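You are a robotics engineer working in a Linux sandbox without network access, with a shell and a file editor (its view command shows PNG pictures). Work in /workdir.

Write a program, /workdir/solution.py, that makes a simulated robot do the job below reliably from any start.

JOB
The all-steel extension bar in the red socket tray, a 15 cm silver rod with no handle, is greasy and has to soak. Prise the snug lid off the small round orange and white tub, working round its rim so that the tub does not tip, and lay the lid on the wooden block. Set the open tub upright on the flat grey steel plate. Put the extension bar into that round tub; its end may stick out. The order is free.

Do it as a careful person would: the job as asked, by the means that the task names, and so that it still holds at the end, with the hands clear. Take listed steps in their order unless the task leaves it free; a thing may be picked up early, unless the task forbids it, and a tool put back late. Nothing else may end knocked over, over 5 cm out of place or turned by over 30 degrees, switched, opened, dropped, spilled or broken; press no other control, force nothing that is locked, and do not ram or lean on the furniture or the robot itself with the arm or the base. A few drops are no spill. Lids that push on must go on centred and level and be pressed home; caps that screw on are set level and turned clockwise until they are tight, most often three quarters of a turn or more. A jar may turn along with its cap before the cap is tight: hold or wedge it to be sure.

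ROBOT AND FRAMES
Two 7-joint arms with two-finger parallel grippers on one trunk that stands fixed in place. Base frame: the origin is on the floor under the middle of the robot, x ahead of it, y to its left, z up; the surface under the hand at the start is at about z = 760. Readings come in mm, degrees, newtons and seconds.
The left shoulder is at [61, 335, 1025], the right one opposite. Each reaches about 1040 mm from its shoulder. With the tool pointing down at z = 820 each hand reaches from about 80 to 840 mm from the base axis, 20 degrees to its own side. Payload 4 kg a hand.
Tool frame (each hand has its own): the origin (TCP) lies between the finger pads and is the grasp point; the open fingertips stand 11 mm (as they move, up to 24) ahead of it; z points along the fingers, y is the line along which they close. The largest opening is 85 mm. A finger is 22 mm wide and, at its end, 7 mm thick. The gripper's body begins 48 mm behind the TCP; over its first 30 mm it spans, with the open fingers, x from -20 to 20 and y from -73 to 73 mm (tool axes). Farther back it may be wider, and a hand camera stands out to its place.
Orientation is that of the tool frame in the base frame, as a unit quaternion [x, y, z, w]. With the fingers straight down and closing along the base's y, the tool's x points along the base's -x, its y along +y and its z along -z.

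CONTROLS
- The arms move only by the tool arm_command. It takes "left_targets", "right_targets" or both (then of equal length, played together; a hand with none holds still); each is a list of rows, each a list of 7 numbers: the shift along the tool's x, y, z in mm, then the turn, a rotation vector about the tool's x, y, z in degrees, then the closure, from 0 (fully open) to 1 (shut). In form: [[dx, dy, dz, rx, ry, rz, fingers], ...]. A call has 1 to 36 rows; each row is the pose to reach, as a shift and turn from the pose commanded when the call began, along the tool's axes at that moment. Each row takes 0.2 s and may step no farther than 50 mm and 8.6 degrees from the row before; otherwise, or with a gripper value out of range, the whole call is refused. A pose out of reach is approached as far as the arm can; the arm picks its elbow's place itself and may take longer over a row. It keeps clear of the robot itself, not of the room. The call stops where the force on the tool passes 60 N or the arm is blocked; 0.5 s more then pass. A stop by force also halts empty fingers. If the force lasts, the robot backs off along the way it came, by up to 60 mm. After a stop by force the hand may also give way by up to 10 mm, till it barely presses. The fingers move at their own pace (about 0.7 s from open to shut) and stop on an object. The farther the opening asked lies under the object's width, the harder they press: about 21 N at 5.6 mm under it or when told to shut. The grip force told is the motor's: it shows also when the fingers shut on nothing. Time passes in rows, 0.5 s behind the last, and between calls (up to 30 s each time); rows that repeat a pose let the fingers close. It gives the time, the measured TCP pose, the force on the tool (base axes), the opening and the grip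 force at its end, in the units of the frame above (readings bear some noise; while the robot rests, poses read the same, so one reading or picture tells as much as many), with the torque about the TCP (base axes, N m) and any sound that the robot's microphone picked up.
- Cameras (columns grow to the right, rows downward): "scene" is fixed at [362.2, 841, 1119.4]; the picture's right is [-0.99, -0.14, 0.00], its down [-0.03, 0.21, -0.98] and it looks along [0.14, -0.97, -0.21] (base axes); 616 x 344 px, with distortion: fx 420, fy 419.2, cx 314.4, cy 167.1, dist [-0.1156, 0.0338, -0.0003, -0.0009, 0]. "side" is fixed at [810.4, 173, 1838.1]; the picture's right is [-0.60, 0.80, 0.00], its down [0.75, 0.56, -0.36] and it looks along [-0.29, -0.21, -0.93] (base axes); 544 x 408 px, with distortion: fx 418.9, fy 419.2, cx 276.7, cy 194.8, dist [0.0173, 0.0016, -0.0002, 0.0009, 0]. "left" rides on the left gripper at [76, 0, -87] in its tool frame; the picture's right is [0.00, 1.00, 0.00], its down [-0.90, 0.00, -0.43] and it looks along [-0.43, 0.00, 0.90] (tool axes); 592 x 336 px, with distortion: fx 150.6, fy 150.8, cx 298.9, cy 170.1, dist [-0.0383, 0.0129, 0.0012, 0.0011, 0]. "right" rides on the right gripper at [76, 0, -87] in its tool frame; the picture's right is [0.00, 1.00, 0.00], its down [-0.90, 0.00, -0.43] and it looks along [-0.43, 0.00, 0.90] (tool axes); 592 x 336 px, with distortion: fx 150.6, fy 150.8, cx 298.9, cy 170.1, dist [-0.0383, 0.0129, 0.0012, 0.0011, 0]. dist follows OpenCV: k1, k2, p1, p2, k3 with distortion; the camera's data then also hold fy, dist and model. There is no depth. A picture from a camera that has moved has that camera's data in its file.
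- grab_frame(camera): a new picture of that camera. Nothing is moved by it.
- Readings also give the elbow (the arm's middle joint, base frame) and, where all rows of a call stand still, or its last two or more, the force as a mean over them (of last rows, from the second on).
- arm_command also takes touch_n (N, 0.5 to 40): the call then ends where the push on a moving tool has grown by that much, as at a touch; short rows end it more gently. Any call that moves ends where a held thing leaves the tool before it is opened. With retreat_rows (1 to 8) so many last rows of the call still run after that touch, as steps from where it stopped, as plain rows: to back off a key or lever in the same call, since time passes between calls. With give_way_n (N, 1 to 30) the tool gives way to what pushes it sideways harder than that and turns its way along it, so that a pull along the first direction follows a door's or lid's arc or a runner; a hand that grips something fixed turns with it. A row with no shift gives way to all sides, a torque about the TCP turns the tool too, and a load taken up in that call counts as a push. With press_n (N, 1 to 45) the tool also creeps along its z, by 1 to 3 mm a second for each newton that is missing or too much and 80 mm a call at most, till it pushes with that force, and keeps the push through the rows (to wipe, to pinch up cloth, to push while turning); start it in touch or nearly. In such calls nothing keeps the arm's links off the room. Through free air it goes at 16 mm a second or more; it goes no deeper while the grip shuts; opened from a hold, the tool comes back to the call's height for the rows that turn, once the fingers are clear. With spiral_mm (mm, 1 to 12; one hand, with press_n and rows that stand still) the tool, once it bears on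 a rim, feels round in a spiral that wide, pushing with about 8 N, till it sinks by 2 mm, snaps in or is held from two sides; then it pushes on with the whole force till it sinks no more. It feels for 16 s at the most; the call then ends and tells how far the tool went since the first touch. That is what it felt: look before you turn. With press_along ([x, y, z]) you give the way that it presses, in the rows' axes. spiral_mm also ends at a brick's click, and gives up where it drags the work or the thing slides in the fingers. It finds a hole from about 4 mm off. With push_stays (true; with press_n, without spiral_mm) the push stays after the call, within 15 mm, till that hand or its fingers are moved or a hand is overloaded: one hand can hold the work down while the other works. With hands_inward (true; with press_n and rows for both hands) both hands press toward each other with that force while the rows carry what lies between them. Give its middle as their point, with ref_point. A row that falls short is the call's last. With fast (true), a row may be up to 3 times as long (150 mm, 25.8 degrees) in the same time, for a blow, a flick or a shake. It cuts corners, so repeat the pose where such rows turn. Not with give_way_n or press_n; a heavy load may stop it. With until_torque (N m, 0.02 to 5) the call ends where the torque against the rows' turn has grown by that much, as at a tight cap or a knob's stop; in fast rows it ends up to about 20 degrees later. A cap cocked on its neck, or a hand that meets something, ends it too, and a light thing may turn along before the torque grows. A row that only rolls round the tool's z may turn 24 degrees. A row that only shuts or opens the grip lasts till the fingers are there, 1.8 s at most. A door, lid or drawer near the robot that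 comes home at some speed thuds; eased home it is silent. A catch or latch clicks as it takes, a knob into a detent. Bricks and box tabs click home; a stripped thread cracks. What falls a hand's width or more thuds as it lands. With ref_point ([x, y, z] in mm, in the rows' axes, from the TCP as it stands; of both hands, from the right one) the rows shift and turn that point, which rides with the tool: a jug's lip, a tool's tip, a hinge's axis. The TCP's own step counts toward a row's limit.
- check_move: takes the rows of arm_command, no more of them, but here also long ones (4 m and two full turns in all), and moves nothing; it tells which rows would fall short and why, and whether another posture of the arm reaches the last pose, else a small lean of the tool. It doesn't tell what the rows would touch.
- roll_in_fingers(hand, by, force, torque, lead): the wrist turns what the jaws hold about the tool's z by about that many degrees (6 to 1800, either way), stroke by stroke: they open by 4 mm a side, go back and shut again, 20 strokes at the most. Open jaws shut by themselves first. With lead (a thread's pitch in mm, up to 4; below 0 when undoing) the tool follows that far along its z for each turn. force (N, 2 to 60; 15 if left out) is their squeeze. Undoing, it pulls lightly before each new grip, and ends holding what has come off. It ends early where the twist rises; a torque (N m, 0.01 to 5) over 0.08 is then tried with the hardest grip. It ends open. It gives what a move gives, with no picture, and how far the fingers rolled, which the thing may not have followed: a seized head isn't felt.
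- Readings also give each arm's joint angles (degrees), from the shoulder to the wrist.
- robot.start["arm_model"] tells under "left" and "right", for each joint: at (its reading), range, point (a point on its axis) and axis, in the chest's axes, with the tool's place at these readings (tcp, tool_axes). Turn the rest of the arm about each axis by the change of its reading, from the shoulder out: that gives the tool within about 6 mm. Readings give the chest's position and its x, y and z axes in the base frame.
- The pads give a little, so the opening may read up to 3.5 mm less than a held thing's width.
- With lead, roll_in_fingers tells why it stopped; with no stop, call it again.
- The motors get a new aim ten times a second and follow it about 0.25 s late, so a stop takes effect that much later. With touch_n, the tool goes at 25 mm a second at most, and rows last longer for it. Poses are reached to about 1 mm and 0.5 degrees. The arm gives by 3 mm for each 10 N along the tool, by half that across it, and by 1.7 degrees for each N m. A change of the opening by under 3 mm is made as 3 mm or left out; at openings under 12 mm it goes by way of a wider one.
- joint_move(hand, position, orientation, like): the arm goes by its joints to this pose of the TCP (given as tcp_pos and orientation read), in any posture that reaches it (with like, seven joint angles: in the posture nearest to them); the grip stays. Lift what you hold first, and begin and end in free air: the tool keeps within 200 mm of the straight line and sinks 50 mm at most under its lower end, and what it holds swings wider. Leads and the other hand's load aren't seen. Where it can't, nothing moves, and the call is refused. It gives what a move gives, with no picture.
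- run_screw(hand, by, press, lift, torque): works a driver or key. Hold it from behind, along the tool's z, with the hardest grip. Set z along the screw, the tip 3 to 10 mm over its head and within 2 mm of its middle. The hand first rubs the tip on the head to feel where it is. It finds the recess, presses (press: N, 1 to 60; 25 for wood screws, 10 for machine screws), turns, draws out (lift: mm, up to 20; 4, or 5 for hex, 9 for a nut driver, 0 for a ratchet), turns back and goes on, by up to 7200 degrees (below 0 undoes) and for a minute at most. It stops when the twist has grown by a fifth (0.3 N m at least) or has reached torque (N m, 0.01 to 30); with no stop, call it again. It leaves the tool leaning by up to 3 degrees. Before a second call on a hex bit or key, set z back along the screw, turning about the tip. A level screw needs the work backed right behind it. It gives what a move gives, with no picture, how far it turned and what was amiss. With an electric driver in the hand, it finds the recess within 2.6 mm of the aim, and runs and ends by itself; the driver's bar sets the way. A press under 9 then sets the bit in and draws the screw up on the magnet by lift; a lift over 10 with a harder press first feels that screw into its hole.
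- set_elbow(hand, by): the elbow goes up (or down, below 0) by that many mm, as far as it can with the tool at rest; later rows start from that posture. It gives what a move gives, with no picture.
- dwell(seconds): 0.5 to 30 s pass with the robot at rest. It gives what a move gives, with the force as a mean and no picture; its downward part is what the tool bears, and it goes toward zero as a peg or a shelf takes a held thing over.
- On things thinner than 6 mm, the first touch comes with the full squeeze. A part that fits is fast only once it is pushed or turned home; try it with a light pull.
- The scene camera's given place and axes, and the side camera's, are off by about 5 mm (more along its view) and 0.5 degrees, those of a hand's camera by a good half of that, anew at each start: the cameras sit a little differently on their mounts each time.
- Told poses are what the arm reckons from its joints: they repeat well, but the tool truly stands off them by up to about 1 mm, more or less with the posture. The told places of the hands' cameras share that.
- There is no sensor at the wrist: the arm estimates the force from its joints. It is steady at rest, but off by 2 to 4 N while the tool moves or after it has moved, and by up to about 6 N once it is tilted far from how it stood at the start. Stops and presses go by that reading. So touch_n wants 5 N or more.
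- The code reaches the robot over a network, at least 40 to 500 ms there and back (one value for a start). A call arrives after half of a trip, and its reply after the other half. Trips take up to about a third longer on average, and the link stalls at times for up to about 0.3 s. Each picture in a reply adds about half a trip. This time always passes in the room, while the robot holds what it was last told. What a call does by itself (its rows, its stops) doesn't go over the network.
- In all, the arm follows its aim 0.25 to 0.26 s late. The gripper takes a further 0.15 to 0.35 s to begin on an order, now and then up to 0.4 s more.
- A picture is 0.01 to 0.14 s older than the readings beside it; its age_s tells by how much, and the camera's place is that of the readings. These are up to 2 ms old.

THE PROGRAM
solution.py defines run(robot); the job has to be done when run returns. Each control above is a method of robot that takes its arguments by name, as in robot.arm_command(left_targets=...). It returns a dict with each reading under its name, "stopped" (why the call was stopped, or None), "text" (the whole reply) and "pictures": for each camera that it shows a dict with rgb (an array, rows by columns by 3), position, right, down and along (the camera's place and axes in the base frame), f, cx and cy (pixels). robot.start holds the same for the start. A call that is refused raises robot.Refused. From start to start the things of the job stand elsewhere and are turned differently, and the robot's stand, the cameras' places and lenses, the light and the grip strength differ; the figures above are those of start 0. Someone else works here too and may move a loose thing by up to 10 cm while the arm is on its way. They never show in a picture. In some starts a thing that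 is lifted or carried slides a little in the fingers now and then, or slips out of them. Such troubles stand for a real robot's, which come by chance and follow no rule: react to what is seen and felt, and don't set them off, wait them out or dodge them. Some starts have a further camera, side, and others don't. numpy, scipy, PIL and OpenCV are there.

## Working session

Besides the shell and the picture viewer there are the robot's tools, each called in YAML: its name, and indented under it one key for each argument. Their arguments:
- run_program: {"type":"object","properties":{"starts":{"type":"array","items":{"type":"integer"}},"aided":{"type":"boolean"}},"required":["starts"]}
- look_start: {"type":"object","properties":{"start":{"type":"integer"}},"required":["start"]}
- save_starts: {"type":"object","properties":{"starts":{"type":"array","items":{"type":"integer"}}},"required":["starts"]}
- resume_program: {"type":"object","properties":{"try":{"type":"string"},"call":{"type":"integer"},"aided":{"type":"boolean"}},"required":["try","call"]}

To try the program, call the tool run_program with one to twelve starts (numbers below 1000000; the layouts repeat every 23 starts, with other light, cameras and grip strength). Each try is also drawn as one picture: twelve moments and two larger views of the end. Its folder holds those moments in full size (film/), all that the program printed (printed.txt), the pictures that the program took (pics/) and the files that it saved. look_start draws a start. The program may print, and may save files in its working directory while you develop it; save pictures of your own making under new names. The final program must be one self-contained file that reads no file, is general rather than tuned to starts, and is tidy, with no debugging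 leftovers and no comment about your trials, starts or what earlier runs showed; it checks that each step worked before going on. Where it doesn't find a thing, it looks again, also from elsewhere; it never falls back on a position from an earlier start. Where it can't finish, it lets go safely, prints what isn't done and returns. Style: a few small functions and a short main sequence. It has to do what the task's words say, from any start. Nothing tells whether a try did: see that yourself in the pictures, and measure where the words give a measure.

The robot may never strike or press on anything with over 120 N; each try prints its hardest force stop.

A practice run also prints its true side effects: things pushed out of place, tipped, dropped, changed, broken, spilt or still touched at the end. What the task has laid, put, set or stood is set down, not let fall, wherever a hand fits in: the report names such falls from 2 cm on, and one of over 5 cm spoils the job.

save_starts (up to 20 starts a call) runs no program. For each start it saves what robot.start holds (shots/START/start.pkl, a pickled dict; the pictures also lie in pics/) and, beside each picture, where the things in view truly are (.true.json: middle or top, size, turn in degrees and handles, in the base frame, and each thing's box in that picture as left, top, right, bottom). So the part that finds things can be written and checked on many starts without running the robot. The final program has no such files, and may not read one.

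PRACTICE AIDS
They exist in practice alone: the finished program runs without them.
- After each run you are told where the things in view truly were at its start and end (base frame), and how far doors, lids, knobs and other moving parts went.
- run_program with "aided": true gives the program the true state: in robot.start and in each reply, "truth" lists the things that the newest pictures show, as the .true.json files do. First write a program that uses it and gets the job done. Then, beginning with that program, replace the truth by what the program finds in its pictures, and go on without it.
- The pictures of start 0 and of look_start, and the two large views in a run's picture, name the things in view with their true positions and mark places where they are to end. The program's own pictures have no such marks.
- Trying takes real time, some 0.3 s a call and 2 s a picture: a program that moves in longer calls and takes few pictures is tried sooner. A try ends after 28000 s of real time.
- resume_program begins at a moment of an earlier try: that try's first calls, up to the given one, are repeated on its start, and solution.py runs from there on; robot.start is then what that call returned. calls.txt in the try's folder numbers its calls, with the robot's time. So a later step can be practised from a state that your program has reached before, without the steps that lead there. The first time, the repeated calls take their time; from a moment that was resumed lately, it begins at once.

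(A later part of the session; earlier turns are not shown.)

```bash
cd /workdir && sed -n 481,950p final.py
```

```text
    return cv2.pointPolygonTest(cv2.convexHull(np.float32(corners)), tuple(place[:2]), True) > -60


def search(views, name, things):
    if name == "bar":
        return best(locate(views, name, things[near].foot, TRAY[0] / 2) for near in ("tray", "plate"))
    return locate(views, name, (1000 if name == "bin" else 600, 0), 600)


def survey(*hands):
    """Find what stands on the bench, from more outlooks if need be; doubtful finds get a close look later."""
    things, finds = hands[0].things, {}
    things.clear()
    views = [View(hand.robot.start["pictures"][hand.name], hand) for hand in hands]
    for outlook in OUTLOOKS:
        views += overview(hands, outlook)
        for name in ("lid", "block", "plate", "tray", "bin"):
            if name not in things:
                finds[name] = search(views, name, things)
                note(things, name, finds[name])
        if len(things) == len(finds):
            break
    things.update({name: finds[name] for name in ("lid", "block", "plate", "tray")})
    things["tub"] = finds["lid"]._replace(foot=at(finds["lid"].foot, BENCH))
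    things["bar"] = locate(views, "bar", things["tray"].foot, TRAY[0] / 2, [TRAY_FLOOR])
    return True


def seek(hand, hands, name, distance=230):
    """A close look at a thing; if it is not where it was, a search of the bench."""
    things, guess = hand.things, hand.things[name]
    for outlook in (*OUTLOOKS, None):
        for _ in range(3):
            if guess.score < 0.72 and not among(guess.foot, things):
                break
            note(things, name, guess)
            view = hand.look_at(guess.foot + UP * KINDS[name].size[2], distance)
            floors = [PLATE[2] * over(guess.foot, things, "plate")] if name == "tub" else None
            found = locate([view], name, guess.foot, floors=floors)
            if apart(found.foot, guess.foot) < 30 and note(things, name, found):
                return found
            if found.score < KINDS[name].enough * 0.7:
                break
            guess = found
        require(outlook, f"the {name} is not to be found")
        guess = search(overview(hands, outlook), name, things)


def stayed(view, name, things, tolerance):
    """Whether a thing is still where it was; if it shows elsewhere, that is noted."""
    known = things[name]
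    for reach in (25, 130):
        found = locate([view], name, known.foot, reach, [known.foot[2] - BENCH])
        turned = abs(wrap(found.yaw - known.yaw, 180))
        if found.score >= KINDS[name].enough * 0.8 and apart(found.foot, known.foot) < tolerance and turned < 8:
            return True
    note(things, name, found)
    return False


def calibrate(left, right):
    """Fix the lid's middle and both cameras' true places from views of the lid with the hands turned."""
    things, views = left.things, []
    top = things["lid"].foot + UP * LID_HEIGHT
    for hand, plan in ((right, ((160, 0), (130, 90))), (left, ((180, 0), (240, -90), (300, 0), (0, 0)))):
        (left if hand is right else right).park()
        views += [hand.look_at(top, 170, (side, side - 20, side + 20), aside) for side, aside in plan]
    finds = [locate([view], "lid", top, floors=[things["lid"].foot[2] - BENCH]) for view in views]
    rows, values = [np.eye(8)[2:] * 0.12], [np.r_[left.mount, right.mount] * -0.12]
    for view, found in zip(views, finds):
        ray = found.foot + UP * LID_HEIGHT - view.pos
        shift = (np.eye(3) - np.outer(ray, UP) / ray[2])[:2] @ view.tool
        rows.append(np.hstack([np.eye(2), -shift * (view.hand is left), -shift * (view.hand is right)]))
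        values.append(found.foot[:2])
    rows, values = np.vstack(rows), np.concatenate(values)
    answer = np.linalg.lstsq(rows, values, rcond=None)[0]
    require(min(found.score for found in finds) > 0.5 and abs(rows @ answer - values).max() < 4,
            "the lid did not stay put while it was measured")
    left.mount, right.mount = left.mount + answer[2:5], right.mount + answer[5:]
    things["lid"] = things["lid"]._replace(foot=at(answer, things["lid"].foot[2]))
    things["tub"] = things["lid"]._replace(foot=at(answer, BENCH))


# ---------------------------------------------------------------- the lid

PRISE_PITCH, LAY_PITCH, LAY_OPENING = 18.0, 42.0, 40.0
LID_IN_HAND = np.array([0.0, -2.0, 51.0])


def rim_pose(tub, side, around, radius, rise):
    """The pose with the lower fingertip's nearest corner at a place by the lid's lower edge."""
    axes, tip = sideways(side, PRISE_PITCH), tub + heading(side + around) * radius + UP * (LID_SEAT + rise)
    return tip - axes @ [HALF_FINGER * np.sign(around), -AJAR / 2, fingertip(AJAR)], axes


def free_places(left, tub, side):
    """The places round the rim where the hand has room."""
    return [around for around in range(-70, 71, 10) if all(
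        left.clearance(*pose, ignore=("lid", "tub")) > 6 and 260 < left.stretch(*pose) < 725
        for pose in (rim_pose(tub, side, around, radius, -7) for radius in (55, 75)))]


def flank(left, right, tub):
    """Bring the left hand beside the lid, and stand the right fingers behind it as a backstop."""
    left.grip(AJAR)
    room = {side: free_places(left, tub, side) for side in range(20, 200, 10)}
    sides = cheapest_first((abs(side - 85) - 7 * len(room[side]), side) for side in room if 0 in room[side])
    side = left.travel(((*rim_pose(tub, side, 0, 85, -7),
                         [rim_pose(tub, side, 0, 55, -7), rim_pose(tub, side, 0, 27, 55)], side) for side in sides),
                       "the lid's edge")
    right.grip(0)
    stop, back = tub - heading(side) * (LID_RADIUS + 12) + UP * (LID_SEAT + 5), -heading(side) * 10
    poses = [(stop - axes[:, 2] * 10, axes) for axes in (right.slanted(side + 90, lean, stop) for lean in (0, 12, 24))]
    pos, axes = right.travel(((pos + back + UP * 50, axes, [(pos, axes)], (pos, axes)) for pos, axes in poses),
                             "behind the lid")
    require(stayed(right.look(), "lid", right.things, 9), "the tub has moved")
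    if right.go(pos + back, 5, strict=False, touch_n=8):
        right.go(pos, 5)
    return side


def prise(left, right, tub, side):
    """Lift the lid's edge a little at place after place round the rim, till it pops."""
    def skirting(start, end):
        return [rim_pose(tub, side, around, 70, -7) for around in np.linspace(start, end, 2 + abs(end - start) // 18)]

    room = free_places(left, tub, side)
    ends = [next((end for end in ends if left.reaches(skirting(0, end))), 0) for ends in (room, room[::-1])]
    places = list(np.linspace(*ends, max(3, 1 + (ends[1] - ends[0]) // 30)).astype(int))
    here = 0
    for reach, rise in ((55.5, 2), (54.5, 4), (53.5, 6)):
        for around in places:
            left.follow(skirting(here, around), 20)
            left.follow([rim_pose(tub, side, around, reach, height) for height in (-7, rise)], 3)
            left.follow([rim_pose(tub, side, around, radius, -7) for radius in (reach, 70)], 5)
            here = around
        if "pop" in left.heard:
            break
        places.reverse()
    left.follow(skirting(here, 0), 20)
    require(stayed(right.look(), "lid", right.things, 12), "the tub has moved")
    require("pop" in left.heard, "the lid has not come loose")


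def pinch_lid(left, right, tub, side):
    """Raise the loose lid's edge, slide the finger under it, pinch it and lift it off."""
    left.follow([rim_pose(tub, side, 0, *place) for place in ((54, -7), (54, 15), (50, 18), (27, 22))], 2.5)
    axes = left.axes
    left.follow([(left.pos - axes[:, 1] * 10, axes, 10)], 2)
    left.grip(0)
    left.take("lid", [(*LID_IN_HAND + 45 * heading(around)[[0, 2, 1]], 14) for around in range(0, 360, 30)])
    right.go(right.pos - heading(side) * 25, 10)
    right.park()
    left.follow([(left.pos - heading(side) * 4 + UP * rise, axes) for rise in (3, 30)], 4)


def shortfall(block, side):
    """How far short of its place the lid's far edge must touch down to be well on the block."""
    room = np.min(np.array(BLOCK[:2]) / 2 / np.maximum(abs(heading(side - block.yaw)[:2]), 0.1))
    return max(LID_RADIUS + 12 - room, 0)


def lid_slide(view):
    """How far the lid has slid out of the pinch, by where its rim crosses a line beside the fingers."""
    line = np.array([[(-40, y, z) for z in range(10, 39)] for y in (-2, 0, 2)])
    shade = np.nan_to_num(orange(*view.sample(view.hand.pos + line @ view.tool.T))).max(0)
    return np.argmax(shade > 0.3)


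def lay_poses(block, side, slide=0):
    """Poses that swing the lid down about its far edge: first pinched, then on the lower finger, which draws out."""
    axes, out, short = sideways(side, LAY_PITCH), heading(side), shortfall(block, side)
    hinge, depth = block.foot + UP * BLOCK[2] - out * (LID_RADIUS - 6 - short), LID_IN_HAND[2] - LID_RADIUS + slide

    def swung(tilt, opening):
        edge = hinge + 2 * LID_RADIUS * (out * np.cos(np.radians(tilt)) + UP * np.sin(np.radians(tilt)))
        return edge - axes @ [0, -opening / 2, depth]

    last_rise = (fingertip(LAY_OPENING) - depth) * np.sin(np.radians(LAY_PITCH)) + 7.7
    pinched = [(swung(LAY_PITCH + more, LID_HEIGHT), axes) for more in (20, 11, 2)]
    path = [swung(tilt, LAY_OPENING) for tilt in np.linspace(LAY_PITCH + 2, np.degrees(last_rise / 2 / LID_RADIUS), 4)]
    path += [path[-1] - out * short, path[-1] + out * (48 - short)]
    return pinched + [(pos, axes, LAY_OPENING) for pos in path]


def lay_lid(left, right):
    """Carry the lid to the block, make sure that the block is there, and lay the lid on it."""
    things = left.things
    for outlook in OUTLOOKS:
        block = things["block"]
        sides = cheapest_first((abs(side - 130) + 5 * shortfall(block, side), side) for side in range(0, 260, 10))
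        ways = {side: lay_poses(block, side) for side in sides}
        side = left.travel(((way[0][0] + UP * 8, way[0][1], way, side) for side, way in ways.items()
                            if min(left.clearance(*pose[:2], ignore=["block"]) for pose in way) > 6), "the block")
        view = left.look()
        if stayed(view, "block", things, 8):
            way = lay_poses(block, side, lid_slide(view))
            left.follow(way[:3], 4, strict=False)
            require(left.holding, "the lid slipped away")
            if stayed(left.look(), "block", things, 8):
                left.load, things["lid"] = None, Thing(1, block.foot + UP * BLOCK[2], 0)
                return left.follow(way[3:], 4)
        elif things["block"] is block:
            note(things, "block", search(overview((left, right), outlook), "block", things))
            right.park()
    raise Setback("the block is not where it was")


def lid_to_block(left, right):
    """One go at the lid; true if it lies on the block."""
    hands, things = (left, right), left.things
    right.park()
    lid = seek(left, hands, "lid", 200)
    if lid.foot[2] == BENCH + BLOCK[2]:
        return over(lid.foot, things, "block", 10)
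    require(lid.foot[2] > BENCH, "the lid lies on the bench")
    calibrate(left, right)
    seek(left, hands, "block")
    tub = things["tub"].foot
    side = flank(left, right, tub)
    prise(left, right, tub, side)
    pinch_lid(left, right, tub, side)
    lay_lid(left, right)
    return False


# ---------------------------------------------------------------- the tub

def grip_wall(left, tub, plate):
    """Take the tub by its wall, the camera free to see the plate; returns the TCP's place from the tub's foot."""
    left.grip(AJAR)
    options, onward = [], bearing(plate - tub)
    for side, corner in product(range(0, 360, 30), (90, -90)):
        hold, axes = heading(side + corner) * (TUB_RADIUS - 2.5) + UP * (TUB_HEIGHT - 4), upright(side)
        ends = [(foot + hold + UP * rise, axes) for foot, rise in ((tub, 0), (tub, 60), (plate, 45), (plate, 0))]
        if min(left.clearance(*pose, ignore=["tub"]) for pose in ends) > 10:
            strain = max(left.strain(*pose) for pose in ends)
            cost = abs(wrap(side + corner / 3 - onward)) + abs(wrap(side - 230)) + strain
            options.append((cost, (tub + hold + UP * 45, axes, ends, hold)))
    hold = left.travel(cheapest_first(options), "the tub")
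    require(stayed(left.look(), "tub", left.things, 7), "the tub has moved")
    require(left.go(tub + hold, 8, strict=False, touch_n=10), "the fingers met the tub's rim")
    require(stayed(left.look(), "tub", left.things, 9), "the tub has moved")
    left.grip(0)
    left.take("tub", [(*left.axes.T @ (heading(around) * 40 - hold - UP * 5), 10) for around in range(0, 360, 45)])
    left.go(tub + hold + UP * 20, 3)
    return hold


def plate_past_tub(left, hold):
    """Make sure that the tub hangs level in the hand, and tell where the plate shows beside it."""
    view = left.look()
    require(scan([view], KINDS["tub"], left.pos - hold, 12, 0, 3).score > 0.45, "the tub has slid in the fingers")
    view.blank(np.array([left.pos - hold + heading(around) * (TUB_RADIUS + 4) + UP * z
                         for around in range(0, 360, 20) for z in (0, TUB_HEIGHT)]))
    return locate([view], "plate", left.things["plate"].foot)


def carry_tub(left, hold, foot, gap):
    """Carry the tub low till a gap is left to a place, turning it if need be; returns the hold as it then is."""
    back, options = heading(bearing(left.pos - hold - foot)) * gap, []
    for by in range(-90, 91, 30):
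        turned, axes = turn(UP * by) @ hold, turn(UP * by) @ left.aim[1]
        options.append((abs(by) + left.strain(foot + turned, axes),
                        (foot + turned + back + UP * 45, axes, [(foot + turned, axes)] * (not gap), turned)))
    return left.travel(cheapest_first(options), "the plate")


def set_tub(left, hold):
    """Bring the tub over the plate, with a look before and a look there, and set it down."""
    things = left.things
    for gap in (130, 0, 0, 0):
        foot = things["plate"].foot + UP * PLATE[2]
        gap = min(gap, apart(left.pos - hold, foot))
        hold = carry_tub(left, hold, foot, gap)
        plate = plate_past_tub(left, hold)
        require(plate.score > 0.45 or gap < 130, "the plate is out of sight")
        if plate.score > 0.58 and apart(plate.foot, foot) > 10:
            things["plate"] = plate
        elif not gap:
            break
    seat = foot + hold * [0.97, 0.97, 1]
    touched = not left.go(seat - UP, 2, strict=False, touch_n=14)
    require(left.holding and left.pos[2] < seat[2] + 28, "the tub did not come down on the plate")
    require(touched or left.reply["left_contact_force"][2] > -5, "the plate does not bear the tub")
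    left.release(AJAR)
    things["tub"] = Thing(1, foot, 0)
    left.go(left.pos + UP * 60, 10)


def tub_to_plate(left, right):
    """One go at the tub; true if it stands on the plate."""
    hands, things = (left, right), left.things
    right.park()
    tub = seek(left, hands, "tub", 180)
    if tub.foot[2] > BENCH and apart(tub.foot, things["plate"].foot) < 15:
        return True
    if tub.foot[2] == BENCH:
        seek(left, hands, "plate")
    set_tub(left, grip_wall(left, tub.foot, things["plate"].foot + UP * PLATE[2]))
    return False


# ---------------------------------------------------------------- the bar

BAR_OPENING = 24.0
TAIL, LONGEST_TAIL = 93, 116  # the bar's length behind the fingers: as wanted, and beyond which it may swing down


def fix_bar(right, guess):
    """A view from above, and the bar's middle and direction; a second view tells if it lies raised or aslant."""
    inward = guess.yaw if heading(guess.yaw) @ (right.shoulder - guess.foot) > 0 else guess.yaw + 180
    beside, above = (right.look_at(guess.foot, 220, (inward, inward + 20), aside) for aside in (80, 0))
    other, bar = (locate([view], "bar", guess.foot) for view in (beside, above))
    require(note(right.things, "bar", bar), "the bar is out of sight")
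    ray = bar.foot + UP * BAR_RISE - above.pos
    plane = np.cross(other.foot + UP * BAR_RISE - beside.pos, heading(other.yaw))
    middle = above.pos + ray * (plane @ (beside.pos - above.pos)) / (plane @ ray)
    along = np.cross(plane, np.cross(ray, heading(bar.yaw)))
    if other.score < 0.5 or not 24 < middle[2] - BENCH < 75:
        level = BENCH + BAR_RISE + TRAY_FLOOR * over(bar.foot, right.things, "tray")
        middle, along = above.pos + ray * (level - above.pos[2]) / ray[2], heading(bar.yaw)
    return above, middle, along * np.sign(along @ heading(inward)) / np.linalg.norm(along)


def clutter(view, tray, place, yaw):
    """How much of the tray's rim, and of what stands in the tray, is where the fingers would come down."""
    patch = np.array([[(x, side * y, 0) for x in range(-16, 17, 2)] for side in (-1, 1) for y in range(10, 27, 2)])
    points = at(place, BENCH + TRAY[2] - 2) + patch @ turn(UP * yaw).T
    outside = from_box((points - tray.foot) @ turn(UP * tray.yaw), TRAY)
    not_red = np.nan_to_num(ramp(view.sample(points)[1], 0.3, 0.15), nan=0.03)
    return np.mean(np.where(outside < -8, not_red, outside < 8))


def grip_options(right, view, middle, inward):
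    """Ways to grip the bar near its middle where nothing stands beside it, the best first."""
    options = []
    for sense, offset, lean in product((1, -1), range(2, 63, 4), (0, 10, 20)):
        along = sense * inward
        axes, held = upright(bearing(along), -sense * lean), middle + along * offset
        floor = BENCH + TRAY_FLOOR * over(held, right.things, "tray")
        tip = at(held, max(held[2] - 22, floor + 1.5 + HALF_FINGER * np.sin(np.radians(lean))))
        pos = tip - axes[:, 2] * fingertip(BAR_WIDTH)
        crowd = sum(clutter(view, right.things["tray"], held + inward * by, bearing(along)) for by in (0, lean * 0.6))
        cost = (200 * crowd + 60 * sum(apart(pos, place) < 10 for place in right.balked)
                + abs(BAR_LENGTH / 2 + offset - TAIL) / 2 + lean / 2 + 8 * (sense < 0) - 60 * along[2])
        if right.clearance(pos + UP * 20, axes, ignore=["tray"]) > 8:
            then = [(pos, axes), (pos + UP * 90, axes)]
            options.append((cost, (pos - axes[:, 2] * 68, axes, then, (pos, held, along))))
    return cheapest_first(options)


def tail_length(view, held, along):
    """How far the gripped bar reaches away from the camera, by what shows of it before and behind the fingers."""
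    reach, band = np.arange(12, BAR_LENGTH, 2), held + np.outer((-3, 0, 3), np.cross(UP, along))[:, None]
    (*_, steel), (_, red, *_) = (view.sample(band + np.outer(reach * sense, along)) for sense in (1, -1))
    head, tail = (reach[np.argmax(np.cumsum(np.nan_to_num(np.fmax.reduce(sign), nan=0.01)))]
                  for sign in (steel - 0.4, 0.3 - red))
    return min(BAR_LENGTH - head, tail + 5)


def grip_bar(right, guess):
    """Grip the bar; returns where it is held and its direction, in the tool frame, and its tail's length."""
    right.grip(BAR_OPENING)
    pos, held, along = right.travel(grip_options(right, *fix_bar(right, guess)), "the bar")
    if not right.go(pos, 8, strict=False, touch_n=10) and right.pos[2] > pos[2] + 4:
        right.balked.append(pos)
        raise Setback("the fingers met something")
    right.grip(0)
    length = tail_length(right.look(), held, along)
    held, along = right.axes.T @ (held - pos) * [1, 0, 1], right.axes.T @ along
    right.take("bar", [(*held - along * (length - reach), 10) for reach in range(5, int(BAR_LENGTH), 20)])
    require(8 < right.opening < 20 and length > 62, "the bar is not well in the fingers")
    return held, along, length


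def draw_bar(right, along, length):
    """Slide a bar that is held by an end along its length, till its middle lies where the fingers have room."""
    start = right.pos
    right.go(start + right.axes @ along * (length - TAIL) + UP * 2, 5, strict=False, touch_n=10)
    right.release(BAR_OPENING)
    if apart(right.pos, start) < 10:
        right.balked.append(start)


def dip_bar(right, held, along, length):
    """Carry the bar to the tub, lower it aslant till its end touches the floor, and let go."""
    right.go(right.pos + UP * 70, 10)
    for _ in range(3):
        tub = right.things["tub"].foot
        view = right.look_at(tub + UP * TUB_HEIGHT, 190, (135, 120, 150, 180, 90))
        if stayed(view, "tub", right.things, 5):
            break
    else:
        raise Setback("the tub is not where it was")
    options, pitch = [], np.degrees(np.arccos(55 / max(length, TAIL)) + np.arcsin(along[2]))
    for side in (120, 135, 105, 150, 90, 165, 180, 75, 60):
        axes = upright(side, pitch)
        pos = tub - heading(side) * 22 + UP * 9 - axes @ (held - along * length)
        if right.clearance(pos + UP * 20, axes, ignore=["tub"]) > 10:
            options.append((pos + UP * 105, axes, [(pos, axes), (pos - axes[:, 2] * 70, axes)], pos))
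    pos = right.travel(options, "into the tub")
    for force in (6, 8):
        if right.holding and right.pos[2] > pos[2] + 45:
            require(not right.go(pos - UP * 30, 5, strict=False, touch_n=force), "the bar touched nothing")
    require(right.holding and right.pos[2] < pos[2] + 45, "the bar did not go down into the tub")
    right.release(BAR_OPENING)
    right.go(right.pos - right.axes[:, 2] * 70, 10)


def bar_shows(view, tub):
    """Whether something narrow hides a piece of the paste along the tub's wall."""
    def blemish(radius):
        rings = heading(np.arange(0.0, 360, 3)) * (radius + np.arange(-5, 6, 2))[:, None, None]
        ring = view.sample(tub + UP * (TUB_HEIGHT - PASTE_DEPTH) + rings)[:3].mean(1)
        return np.nanmax(abs(ring - (np.roll(ring, 8, 1) + np.roll(ring, -8, 1)) / 2).sum(0))

    return blemish(35) > 0.45 or blemish(41) > 0.85


def bar_to_tub(left, right):
    """One go at the bar; true if it is in the tub."""
    hands = (left, right)
    left.park()
    tub = seek(right, hands, "tub", 180)
    if bar_shows(right.look(), tub.foot):
        return True
    held, along, length = grip_bar(right, seek(right, hands, "bar"))
    if length > LONGEST_TAIL:
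        draw_bar(right, along, length)
    else:
        dip_bar(right, held, along, length)
    return False


# ---------------------------------------------------------------- the job

def withdraw(*hands):
    for hand in hands:
        hand.park()
    return True


def persist(step, hands, goes=12):
    """Repeat a step, each time with free hands, till it sees its work done."""
    for _ in range(goes):
        try:
            for hand in hands:
                hand.let_go()
            if step(*hands):
                return True
        except (Setback, hands[0].robot.Refused) as trouble:
            print("Setback:", trouble)
    return False


def run(robot):
    things = {}
    hands = Hand(robot, "left", things), Hand(robot, "right", things)
    steps = [(survey, "find the things"), (lid_to_block, "lay the lid on the block"),
             (tub_to_plate, "set the tub on the plate"), (bar_to_tub, "put the bar into the tub")]
    while steps and persist(steps[0][0], hands):
        steps.pop(0)
    persist(withdraw, hands)
    print("Not done: " + ", ".join(goal for _, goal in steps) if steps else "Done.")
```

run_program:
  starts: [175,176,177,178,179,180,181,182,183,184,185,186]

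```text
start 175: the program ran to its end; ended at 274 s after 153 calls; force stops 0; side effects: none; picture: runs/052_start175/film.png
truly, at the start (base frame, mm): lid middle [644.0, 213.0, 848.0], turned 92.0 degrees; oak bench block middle [788.0, 324.0, 790.0], turned -177.0 degrees; hand cleaner tub middle [644.0, 213.0, 805.0], turned 92.0 degrees; surface plate middle [435.0, -83.0, 777.0], turned -34.0 degrees; extension bar middle [785.0, -262.0, 773.0], turned 135.0 degrees; drive socket middle [663.0, -172.0, 786.0], turned 45.0 degrees; drive socket middle [658.0, -219.0, 786.0], turned 45.0 degrees; drive socket middle [654.0, -265.0, 786.0], turned 45.0 degrees; drive socket middle [726.0, -236.0, 785.0], turned 45.0 degrees; drive socket middle [722.0, -282.0, 785.0], turned 45.0 degrees; drive socket middle [718.0, -329.0, 784.0], turned 45.0 degrees
truly, at the end (base frame, mm): lid middle [786.0, 324.0, 825.0], turned 134.0 degrees; oak bench block middle [788.0, 324.0, 790.0], turned -177.0 degrees; hand cleaner tub middle [434.0, -85.0, 839.0], turned 92.0 degrees; surface plate middle [435.0, -83.0, 777.0], turned -34.0 degrees; extension bar middle [422.0, -65.0, 862.0], turned 120.0 degrees
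Done.

start 176: the program ran to its end; ended at 277 s after 168 calls; force stops 0; side effects: none; picture: runs/052_start176/film.png
truly, at the start (base frame, mm): lid middle [521.0, 98.0, 848.0], turned -124.0 degrees; oak bench block middle [691.0, 392.0, 790.0], turned -36.0 degrees; hand cleaner tub middle [521.0, 98.0, 805.0], turned -124.0 degrees; surface plate middle [385.0, -54.0, 777.0], turned 78.0 degrees; extension bar middle [749.0, -226.0, 773.0], turned 135.0 degrees
truly, at the end (base frame, mm): lid middle [690.0, 393.0, 825.0], turned -73.0 degrees; oak bench block middle [691.0, 392.0, 790.0], turned -36.0 degrees; hand cleaner tub middle [386.0, -57.0, 839.0], turned -132.0 degrees; surface plate middle [385.0, -54.0, 777.0], turned 78.0 degrees; extension bar middle [373.0, -38.0, 862.0], turned 119.0 degrees
Setback: the left hand was stopped (stopped in row 5 (left hand): the held thing left the tool; the commanded pose is now the measured one)
Done.

start 177: the program ran to its end; ended at 288 s after 171 calls; force stops 0; side effects: none; picture: runs/052_start177/film.png
truly, at the start (base frame, mm): lid middle [584.0, 202.0, 848.0], turned -164.0 degrees; oak bench block middle [791.0, 453.0, 790.0], turned -34.0 degrees; hand cleaner tub middle [584.0, 202.0, 805.0], turned -164.0 degrees; surface plate middle [409.0, 36.0, 777.0], turned -14.0 degrees; extension bar middle [785.0, -191.0, 773.0], turned 135.0 degrees; drive socket middle [663.0, -101.0, 786.0], turned 45.0 degrees; drive socket middle [658.0, -148.0, 786.0], turned 45.0 degrees; drive socket middle [654.0, -195.0, 786.0], turned 45.0 degrees
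truly, at the end (base frame, mm): lid middle [789.0, 454.0, 825.0], turned -113.0 degrees; oak bench block middle [791.0, 453.0, 790.0], turned -34.0 degrees; hand cleaner tub middle [410.0, 33.0, 839.0], turned -158.0 degrees; surface plate middle [409.0, 36.0, 777.0], turned -14.0 degrees; extension bar middle [396.0, 54.0, 863.0], turned 120.0 degrees
Setback: the left hand was stopped (stopped in row 5 (left hand): the held thing left the tool; the commanded pose is now the measured one)
Done.

start 178: the program ran to its end; ended at 261 s after 150 calls; force stops 0; side effects: none; picture: runs/052_start178/film.png
truly, at the start (base frame, mm): lid middle [537.0, 151.0, 848.0], turned -40.0 degrees; oak bench block middle [757.0, 407.0, 790.0], turned -90.0 degrees; hand cleaner tub middle [537.0, 151.0, 805.0], turned -40.0 degrees; surface plate middle [358.0, -18.0, 777.0], turned 123.0 degrees; extension bar middle [749.0, -226.0, 773.0], turned 135.0 degrees; drive socket middle [627.0, -137.0, 786.0], turned 45.0 degrees; drive socket middle [623.0, -183.0, 786.0], turned 45.0 degrees; drive socket middle [619.0, -230.0, 786.0], turned 45.0 degrees; drive socket middle [691.0, -200.0, 785.0], turned 45.0 degrees; drive socket middle [687.0, -247.0, 785.0], turned 45.0 degrees; drive socket middle [682.0, -294.0, 784.0], turned 45.0 degrees; socket tray middle [735.0, -212.0, 782.0], turned 45.0 degrees
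truly, at the end (base frame, mm): lid middle [757.0, 409.0, 825.0], turned -2.0 degrees; oak bench block middle [757.0, 407.0, 790.0], turned -90.0 degrees; hand cleaner tub middle [359.0, -17.0, 839.0], turned -40.0 degrees; surface plate middle [358.0, -18.0, 777.0], turned 123.0 degrees; extension bar middle [346.0, 4.0, 862.0], turned 120.0 degrees
Done.

start 179: the program ran to its end; ended at 242 s after 145 calls; force stops 0; side effects: none; picture: runs/052_start179/film.png
truly, at the start (base frame, mm): lid middle [316.0, -9.0, 848.0], turned 147.0 degrees; oak bench block middle [406.0, 289.0, 790.0], turned -25.0 degrees; hand cleaner tub middle [316.0, -9.0, 805.0], turned 147.0 degrees; surface plate middle [404.0, -296.0, 777.0], turned 88.0 degrees; extension bar middle [790.0, -130.0, 773.0], turned 180.0 degrees; castor wheel middle [610.0, 220.0, 816.0], turned 89.0 degrees; drive socket middle [640.0, -153.0, 786.0], turned 90.0 degrees; drive socket middle [670.0, -189.0, 786.0], turned 90.0 degrees
truly, at the end (base frame, mm): lid middle [407.0, 292.0, 825.0], turned -174.0 degrees; oak bench block middle [406.0, 289.0, 790.0], turned -25.0 degrees; hand cleaner tub middle [407.0, -295.0, 839.0], turned 143.0 degrees; surface plate middle [404.0, -296.0, 777.0], turned 88.0 degrees; extension bar middle [394.0, -275.0, 862.0], turned 120.0 degrees
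Done.

start 180: the program ran to its end; ended at 296 s after 177 calls; force stops 0; side effects: none; picture: runs/052_start180/film.png
truly, at the start (base frame, mm): lid middle [436.0, 140.0, 848.0], turned -56.0 degrees; oak bench block middle [672.0, 365.0, 790.0], turned -29.0 degrees; hand cleaner tub middle [436.0, 140.0, 805.0], turned -56.0 degrees; surface plate middle [289.0, -23.0, 777.0], turned -3.0 degrees; extension bar middle [714.0, -262.0, 773.0], turned 135.0 degrees; drive socket middle [592.0, -172.0, 786.0], turned 45.0 degrees; drive socket middle [588.0, -219.0, 786.0], turned 45.0 degrees; drive socket middle [583.0, -265.0, 786.0], turned 45.0 degrees; drive socket middle [655.0, -236.0, 785.0], turned 45.0 degrees; drive socket middle [651.0, -282.0, 785.0], turned 45.0 degrees; socket tray middle [700.0, -248.0, 782.0], turned 45.0 degrees; drive socket middle [647.0, -329.0, 784.0], turned 45.0 degrees
truly, at the end (base frame, mm): lid middle [672.0, 365.0, 825.0], turned -5.0 degrees; oak bench block middle [672.0, 365.0, 790.0], turned -29.0 degrees; hand cleaner tub middle [286.0, -22.0, 839.0], turned -56.0 degrees; surface plate middle [289.0, -23.0, 777.0], turned -3.0 degrees; extension bar middle [271.0, -2.0, 862.0], turned 123.0 degrees
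Setback: the bar is not well in the fingers
Done.

start 181: the program ran to its end; ended at 282 s after 149 calls; force stops 0; side effects: none; picture: runs/052_start181/film.png
truly, at the start (base frame, mm): lid middle [513.0, 77.0, 848.0], turned 166.0 degrees; oak bench block middle [763.0, 375.0, 790.0], turned -48.0 degrees; hand cleaner tub middle [513.0, 77.0, 805.0], turned 166.0 degrees; surface plate middle [321.0, -48.0, 777.0], turned -47.0 degrees; extension bar middle [750.0, -297.0, 773.0], turned 135.0 degrees; drive socket middle [627.0, -207.0, 786.0], turned 45.0 degrees; drive socket middle [623.0, -254.0, 786.0], turned 45.0 degrees; drive socket middle [619.0, -301.0, 786.0], turned 45.0 degrees; drive socket middle [691.0, -271.0, 785.0], turned 45.0 degrees; drive socket middle [687.0, -317.0, 785.0], turned 45.0 degrees
truly, at the end (base frame, mm): lid middle [761.0, 379.0, 825.0], turned -146.0 degrees; oak bench block middle [763.0, 375.0, 790.0], turned -48.0 degrees; hand cleaner tub middle [320.0, -49.0, 839.0], turned 165.0 degrees; surface plate middle [321.0, -48.0, 777.0], turned -47.0 degrees; extension bar middle [306.0, -30.0, 862.0], turned 119.0 degrees
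Done.

start 182: the program ran to its end; ended at 352 s after 195 calls; force stops 0; side effects: none; picture: runs/052_start182/film.png
truly, at the start (base frame, mm): lid middle [523.0, 179.0, 848.0], turned -113.0 degrees; oak bench block middle [663.0, 319.0, 790.0], turned -39.0 degrees; hand cleaner tub middle [523.0, 179.0, 805.0], turned -113.0 degrees; surface plate middle [451.0, -14.0, 777.0], turned 90.0 degrees; extension bar middle [785.0, -191.0, 773.0], turned 135.0 degrees
truly, at the end (base frame, mm): lid middle [664.0, 320.0, 825.0], turned -92.0 degrees; oak bench block middle [663.0, 319.0, 790.0], turned -39.0 degrees; hand cleaner tub middle [452.0, -16.0, 839.0], turned -110.0 degrees; surface plate middle [451.0, -14.0, 777.0], turned 90.0 degrees; extension bar middle [441.0, 9.0, 864.0], turned 116.0 degrees
Setback: the left hand was stopped (stopped in row 4 (left hand): the held thing left the tool; the commanded pose is now the measured one)
Setback: the fingers met something
Done.

start 183: the program ran to its end; ended at 336 s after 202 calls; force stops 0; side effects: none; picture: runs/052_start183/film.png
truly, at the start (base frame, mm): lid middle [546.0, 202.0, 848.0], turned -46.0 degrees; oak bench block middle [817.0, 313.0, 790.0], turned 149.0 degrees; hand cleaner tub middle [546.0, 202.0, 805.0], turned -46.0 degrees; surface plate middle [352.0, -78.0, 777.0], turned -14.0 degrees; extension bar middle [749.0, -297.0, 773.0], turned 135.0 degrees; drive socket middle [627.0, -207.0, 786.0], turned 45.0 degrees; drive socket middle [623.0, -254.0, 786.0], turned 45.0 degrees; drive socket middle [619.0, -301.0, 786.0], turned 45.0 degrees; drive socket middle [691.0, -271.0, 785.0], turned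 45.0 degrees
truly, at the end (base frame, mm): lid middle [815.0, 314.0, 825.0], turned 6.0 degrees; oak bench block middle [817.0, 313.0, 790.0], turned 149.0 degrees; hand cleaner tub middle [354.0, -80.0, 839.0], turned -44.0 degrees; surface plate middle [352.0, -78.0, 777.0], turned -14.0 degrees; extension bar middle [341.0, -62.0, 861.0], turned 120.0 degrees
Setback: the bar was missed
Done.

start 184: the program ran to its end; ended at 340 s after 170 calls; force stops 0; side effects: none; picture: runs/052_start184/film.png
truly, at the start (base frame, mm): lid middle [497.0, 119.0, 848.0], turned -132.0 degrees; oak bench block middle [675.0, 235.0, 790.0], turned 32.0 degrees; hand cleaner tub middle [497.0, 119.0, 805.0], turned -132.0 degrees; surface plate middle [360.0, -59.0, 777.0], turned -104.0 degrees; extension bar middle [749.0, -226.0, 773.0], turned 135.0 degrees; drive socket middle [623.0, -183.0, 786.0], turned 45.0 degrees; drive socket middle [627.0, -137.0, 786.0], turned 45.0 degrees; drive socket middle [619.0, -230.0, 786.0], turned 45.0 degrees; drive socket middle [691.0, -200.0, 785.0], turned 45.0 degrees; drive socket middle [687.0, -247.0, 785.0], turned 45.0 degrees
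truly, at the end (base frame, mm): lid middle [673.0, 238.0, 825.0], turned -56.0 degrees; oak bench block middle [675.0, 235.0, 790.0], turned 32.0 degrees; hand cleaner tub middle [359.0, -60.0, 839.0], turned -130.0 degrees; surface plate middle [360.0, -59.0, 777.0], turned -104.0 degrees; extension bar middle [348.0, -39.0, 862.0], turned 119.0 degrees
Setback: the bar was missed
Done.

start 185: the program ran to its end; ended at 300 s after 150 calls; force stops 0; side effects: none; picture: runs/052_start185/film.png
truly, at the start (base frame, mm): lid middle [507.0, 167.0, 848.0], turned 62.0 degrees; oak bench block middle [706.0, 387.0, 790.0], turned 53.0 degrees; hand cleaner tub middle [507.0, 167.0, 805.0], turned 62.0 degrees; surface plate middle [329.0, -12.0, 777.0], turned -117.0 degrees; extension bar middle [749.0, -226.0, 773.0], turned 135.0 degrees; drive socket middle [627.0, -137.0, 786.0], turned 45.0 degrees; drive socket middle [623.0, -183.0, 786.0], turned 45.0 degrees; drive socket middle [619.0, -230.0, 786.0], turned 45.0 degrees; drive socket middle [691.0, -200.0, 785.0], turned 45.0 degrees; drive socket middle [687.0, -247.0, 785.0], turned 45.0 degrees
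truly, at the end (base frame, mm): lid middle [704.0, 385.0, 825.0], turned -176.0 degrees; oak bench block middle [706.0, 387.0, 790.0], turned 53.0 degrees; hand cleaner tub middle [327.0, -11.0, 839.0], turned 62.0 degrees; surface plate middle [329.0, -12.0, 777.0], turned -117.0 degrees; extension bar middle [314.0, 10.0, 862.0], turned 120.0 degrees
Done.

start 186: the program ran to its end; ended at 237 s after 146 calls; force stops 0; side effects: none; picture: runs/052_start186/film.png
truly, at the start (base frame, mm): lid middle [304.0, -48.0, 848.0], turned 106.0 degrees; oak bench block middle [320.0, 288.0, 790.0], turned 28.0 degrees; hand cleaner tub middle [304.0, -48.0, 805.0], turned 106.0 degrees; surface plate middle [333.0, -267.0, 777.0], turned -86.0 degrees; extension bar middle [790.0, -130.0, 773.0], turned -180.0 degrees; castor wheel middle [610.0, 220.0, 816.0], turned 89.0 degrees; drive socket middle [640.0, -153.0, 786.0], turned 90.0 degrees; grey tub middle [760.0, 220.0, 840.0], turned 90.0 degrees; drive socket middle [670.0, -189.0, 786.0], turned 90.0 degrees
truly, at the end (base frame, mm): lid middle [320.0, 289.0, 825.0], turned 87.0 degrees; oak bench block middle [320.0, 288.0, 790.0], turned 28.0 degrees; hand cleaner tub middle [332.0, -268.0, 839.0], turned 105.0 degrees; surface plate middle [333.0, -267.0, 777.0], turned -86.0 degrees; extension bar middle [317.0, -246.0, 863.0], turned 120.0 degrees
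Done.
```

View /workdir/runs/052_start182/film.png

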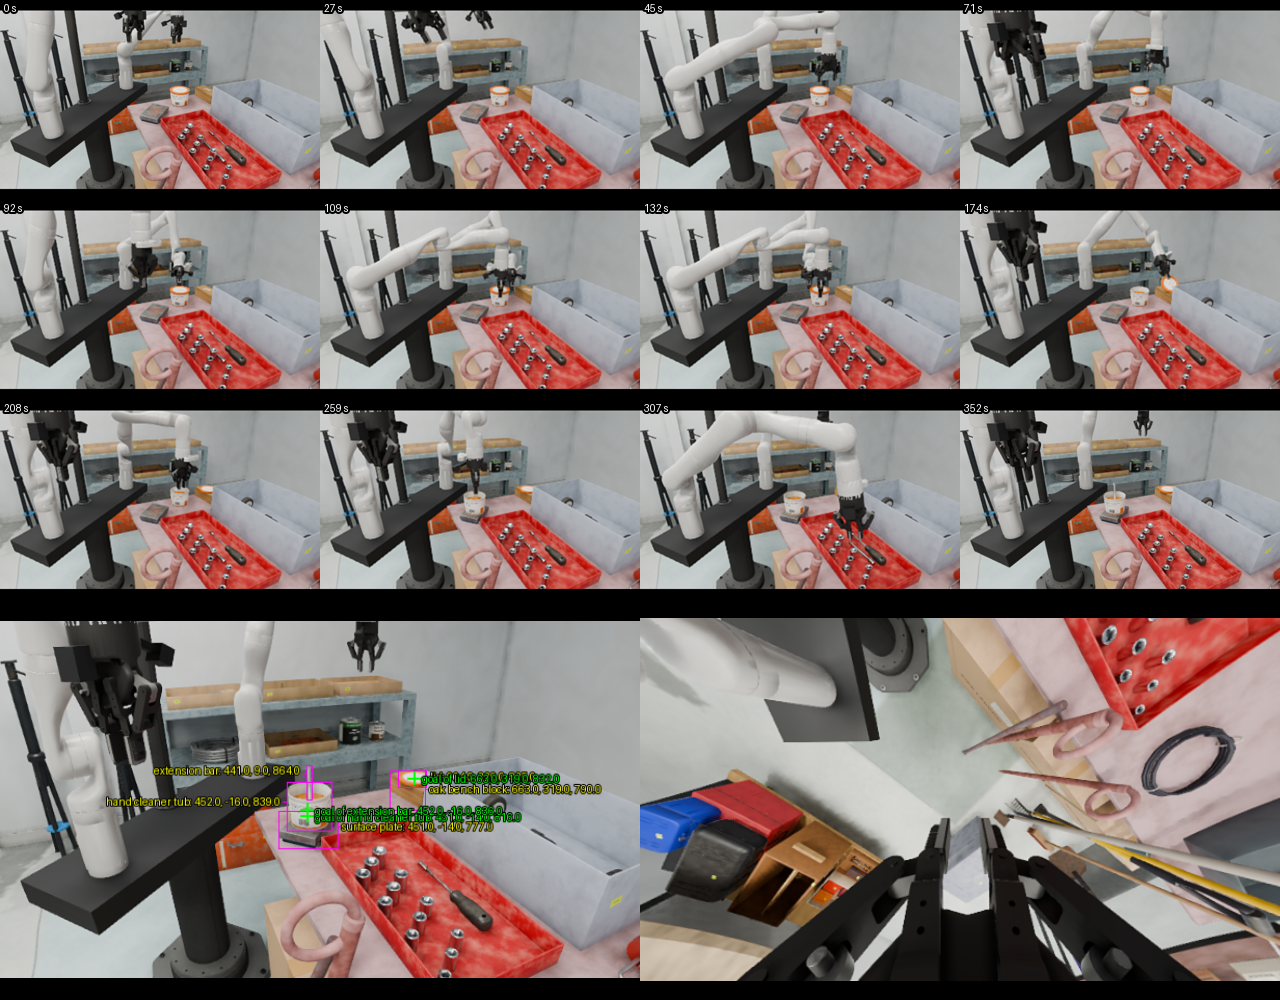

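View /workdir/runs/052_start176/film.png

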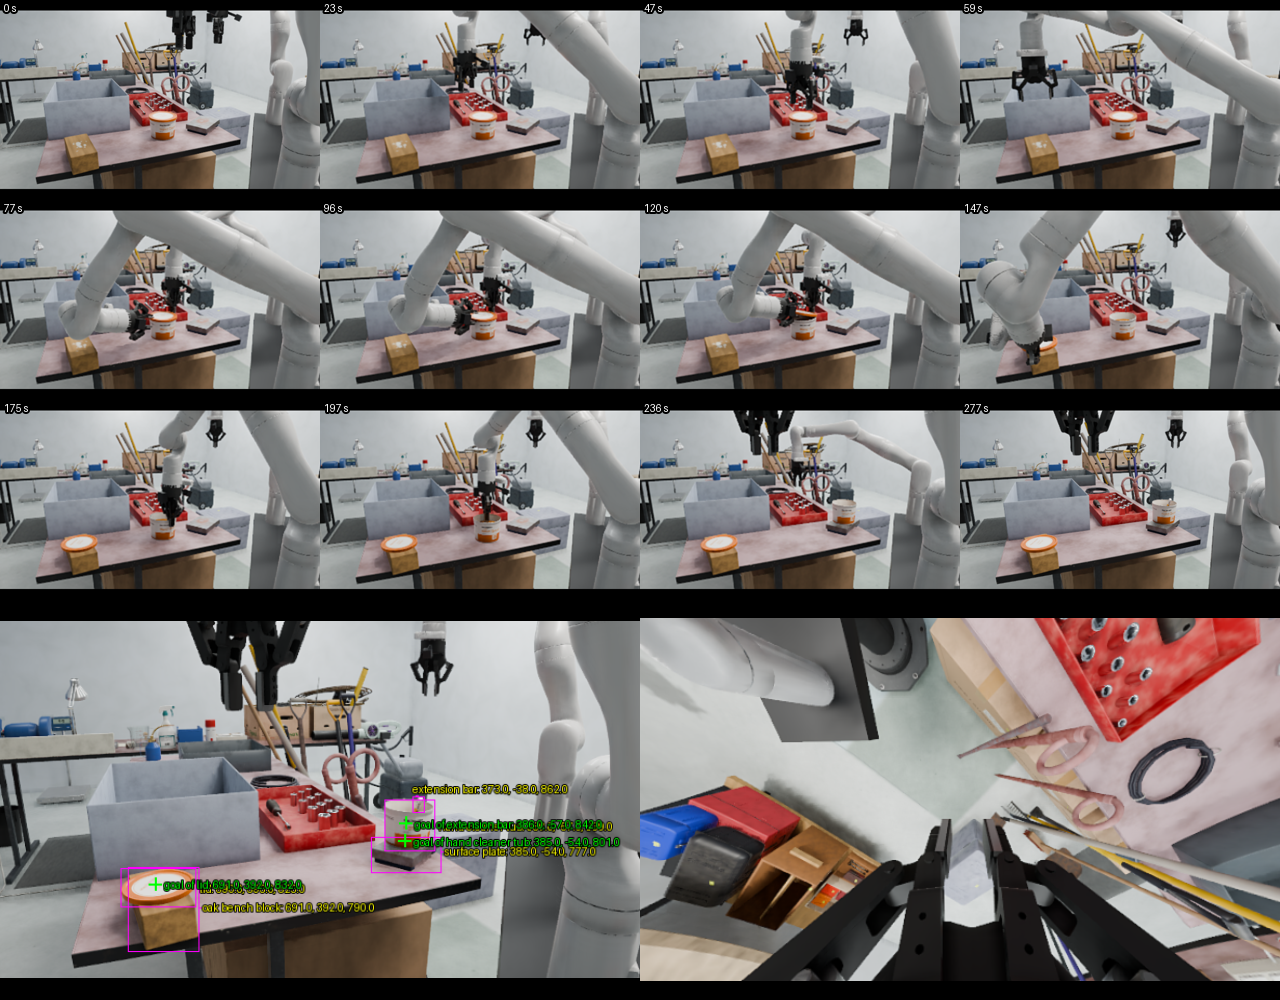

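```bash
cd /workdir && ls runs/052_start176 && for s in 176 177 182; do echo == $s; grep -n -i -B2 -A2 "left the tool" runs/052_start$s/calls.txt | cut -c1-220; done; head -5 runs/052_start176/calls.txt | cut -c1-200
```

```text
calls.txt
film
film.png
pics
printed.txt
solution.py
== 176
== 177
== 182
1 0.2 s check_move
2 2.5 s arm_command
3 2.6 s check_move
4 4.9 s arm_command
5 5.0 s grab_frame
```

```bash
cd /workdir && for s in 176 177 182; do echo == $s; cat runs/052_start$s/printed.txt | cut -c1-200; ls runs/052_start$s/pics | tr '\n' ' '; echo; done; sed -n 85,135p runs/052_start176/calls.txt | tr '\n' ';'
```

```text
== 176
Setback: the left hand was stopped (stopped in row 5 (left hand): the held thing left the tool; the commanded pose is now the measured one)
Done.
000_left.json 000_left.png 000_right.json 000_right.png 000_scene.json 000_scene.png 000_side.json 000_side.png 005_left.json 005_left.png 007_right.json 007_right.png 014_left.json 014_left.png 020_right.json 020_right.png 023_right.json 023_right.png 029_left.json 029_left.png 033_left.json 033_left.png 036_left.json 036_left.png 040_left.json 040_left.png 044_left.json 044_left.png 054_right.json 054_right.png 081_right.json 081_right.png 094_left.json 094_left.png 096_left.json 096_left.png 102_left.json 102_left.png 106_left.json 106_left.png 110_left.json 110_left.png 116_left.json 116_left.png 118_left.json 118_left.png 129_left.json 129_left.png 132_left.json 132_left.png 135_left.json 135_left.png 139_left.json 139_left.png 142_left.json 142_left.png 147_left.json 147_left.png 150_left.json 150_left.png 157_left.json 157_left.png 163_right.json 163_right.png 164_right.json 164_right.png 167_right.json 167_right.png 172_right.json 172_right.png 175_right.json 175_right.png 180_right.json 180_right.png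 185_right.json 185_right.png 195_right.json 195_right.png 196_right.json 196_right.png 
== 177
Setback: the left hand was stopped (stopped in row 5 (left hand): the held thing left the tool; the commanded pose is now the measured one)
Done.
000_left.json 000_left.png 000_right.json 000_right.png 000_scene.json 000_scene.png 000_side.json 000_side.png 006_left.json 006_left.png 007_right.json 007_right.png 014_left.json 014_left.png 022_right.json 022_right.png 025_right.json 025_right.png 031_left.json 031_left.png 035_left.json 035_left.png 038_left.json 038_left.png 042_left.json 042_left.png 047_left.json 047_left.png 059_right.json 059_right.png 085_right.json 085_right.png 098_left.json 098_left.png 100_left.json 100_left.png 106_left.json 106_left.png 110_left.json 110_left.png 113_left.json 113_left.png 121_left.json 121_left.png 123_left.json 123_left.png 133_left.json 133_left.png 136_left.json 136_left.png 140_left.json 140_left.png 144_left.json 144_left.png 146_left.json 146_left.png 152_left.json 152_left.png 155_left.json 155_left.png 162_left.json 162_left.png 167_right.json 167_right.png 168_right.json 168_right.png 172_right.json 172_right.png 176_right.json 176_right.png 179_right.json 179_right.png 185_right.json 185_right.png 189_right.json 189_right.png 198_right.json 198_right.png 199_right.json 199_right.png 
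== 182
Setback: the left hand was stopped (stopped in row 4 (left hand): the held thing left the tool; the commanded pose is now the measured one)
Setback: the fingers met something
Done.
000_left.json 000_left.png 000_right.json 000_right.png 000_scene.json 000_scene.png 000_side.json 000_side.png 009_left.json 009_left.png 010_right.json 010_right.png 017_left.json 017_left.png 025_right.json 025_right.png 028_right.json 028_right.png 035_left.json 035_left.png 038_left.json 038_left.png 042_left.json 042_left.png 045_left.json 045_left.png 050_left.json 050_left.png 063_right.json 063_right.png 089_right.json 089_right.png 101_left.json 101_left.png 104_left.json 104_left.png 111_left.json 111_left.png 115_left.json 115_left.png 118_left.json 118_left.png 126_left.json 126_left.png 128_left.json 128_left.png 138_left.json 138_left.png 141_left.json 141_left.png 145_left.json 145_left.png 149_left.json 149_left.png 151_left.json 151_left.png 157_left.json 157_left.png 160_left.json 160_left.png 167_left.json 167_left.png 172_right.json 172_right.png 173_right.json 173_right.png 177_right.json 177_right.png 181_right.json 181_right.png 184_right.json 184_right.png 192_right.json 192_right.png 193_right.json 193_right.png 196_right.json 196_right.png 200_right.json 200_right.png 204_right.json 204_right.png 207_right.json 207_right.png 213_right.json 213_right.png 217_right.json 217_right.png 226_right.json 226_right.png 227_right.json 227_right.png 
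85 156.7 s grab_frame;86 157.0 s check_move;87 157.1 s check_move;88 159.9 s arm_command;89 160.1 s grab_frame;90 161.6 s arm_command;91 161.8 s check_move;92 166.3 s arm_command;93 170.7 s arm_command;94 170.9 s grab_frame;95 173.4 s arm_command;96 173.5 s grab_frame;97 175.3 s arm_command;98 177.8 s arm_command;99 178.0 s check_move;100 179.4 s arm_command;101 180.9 s arm_command;102 182.5 s arm_command;103 182.8 s check_move;104 185.8 s arm_command;105 186.0 s grab_frame;106 186.2 s check_move;107 187.7 s arm_command;108 187.8 s grab_frame;109 188.1 s check_move;110 190.4 s arm_command;111 190.6 s grab_frame;112 191.8 s arm_command;113 191.9 s check_move;114 194.2 s arm_command;115 194.3 s grab_frame;116 196.9 s arm_command;117 197.0 s grab_frame;118 198.4 s arm_command;119 200.4 s arm_command;120 200.6 s check_move;121 202.6 s arm_command;122 202.7 s grab_frame;123 203.2 s check_move;124 205.5 s arm_command;125 205.6 s grab_frame;126 211.5 s arm_command;127 213.6 s arm_command;128 215.6 s arm_command;129 215.8 s check_move;130 217.6 s arm_command;131 217.8 s grab_frame;132 219.8 s arm_command;133 222.5 s joint_move;134 222.7 s check_move;135 226.6 s arm_command;
```

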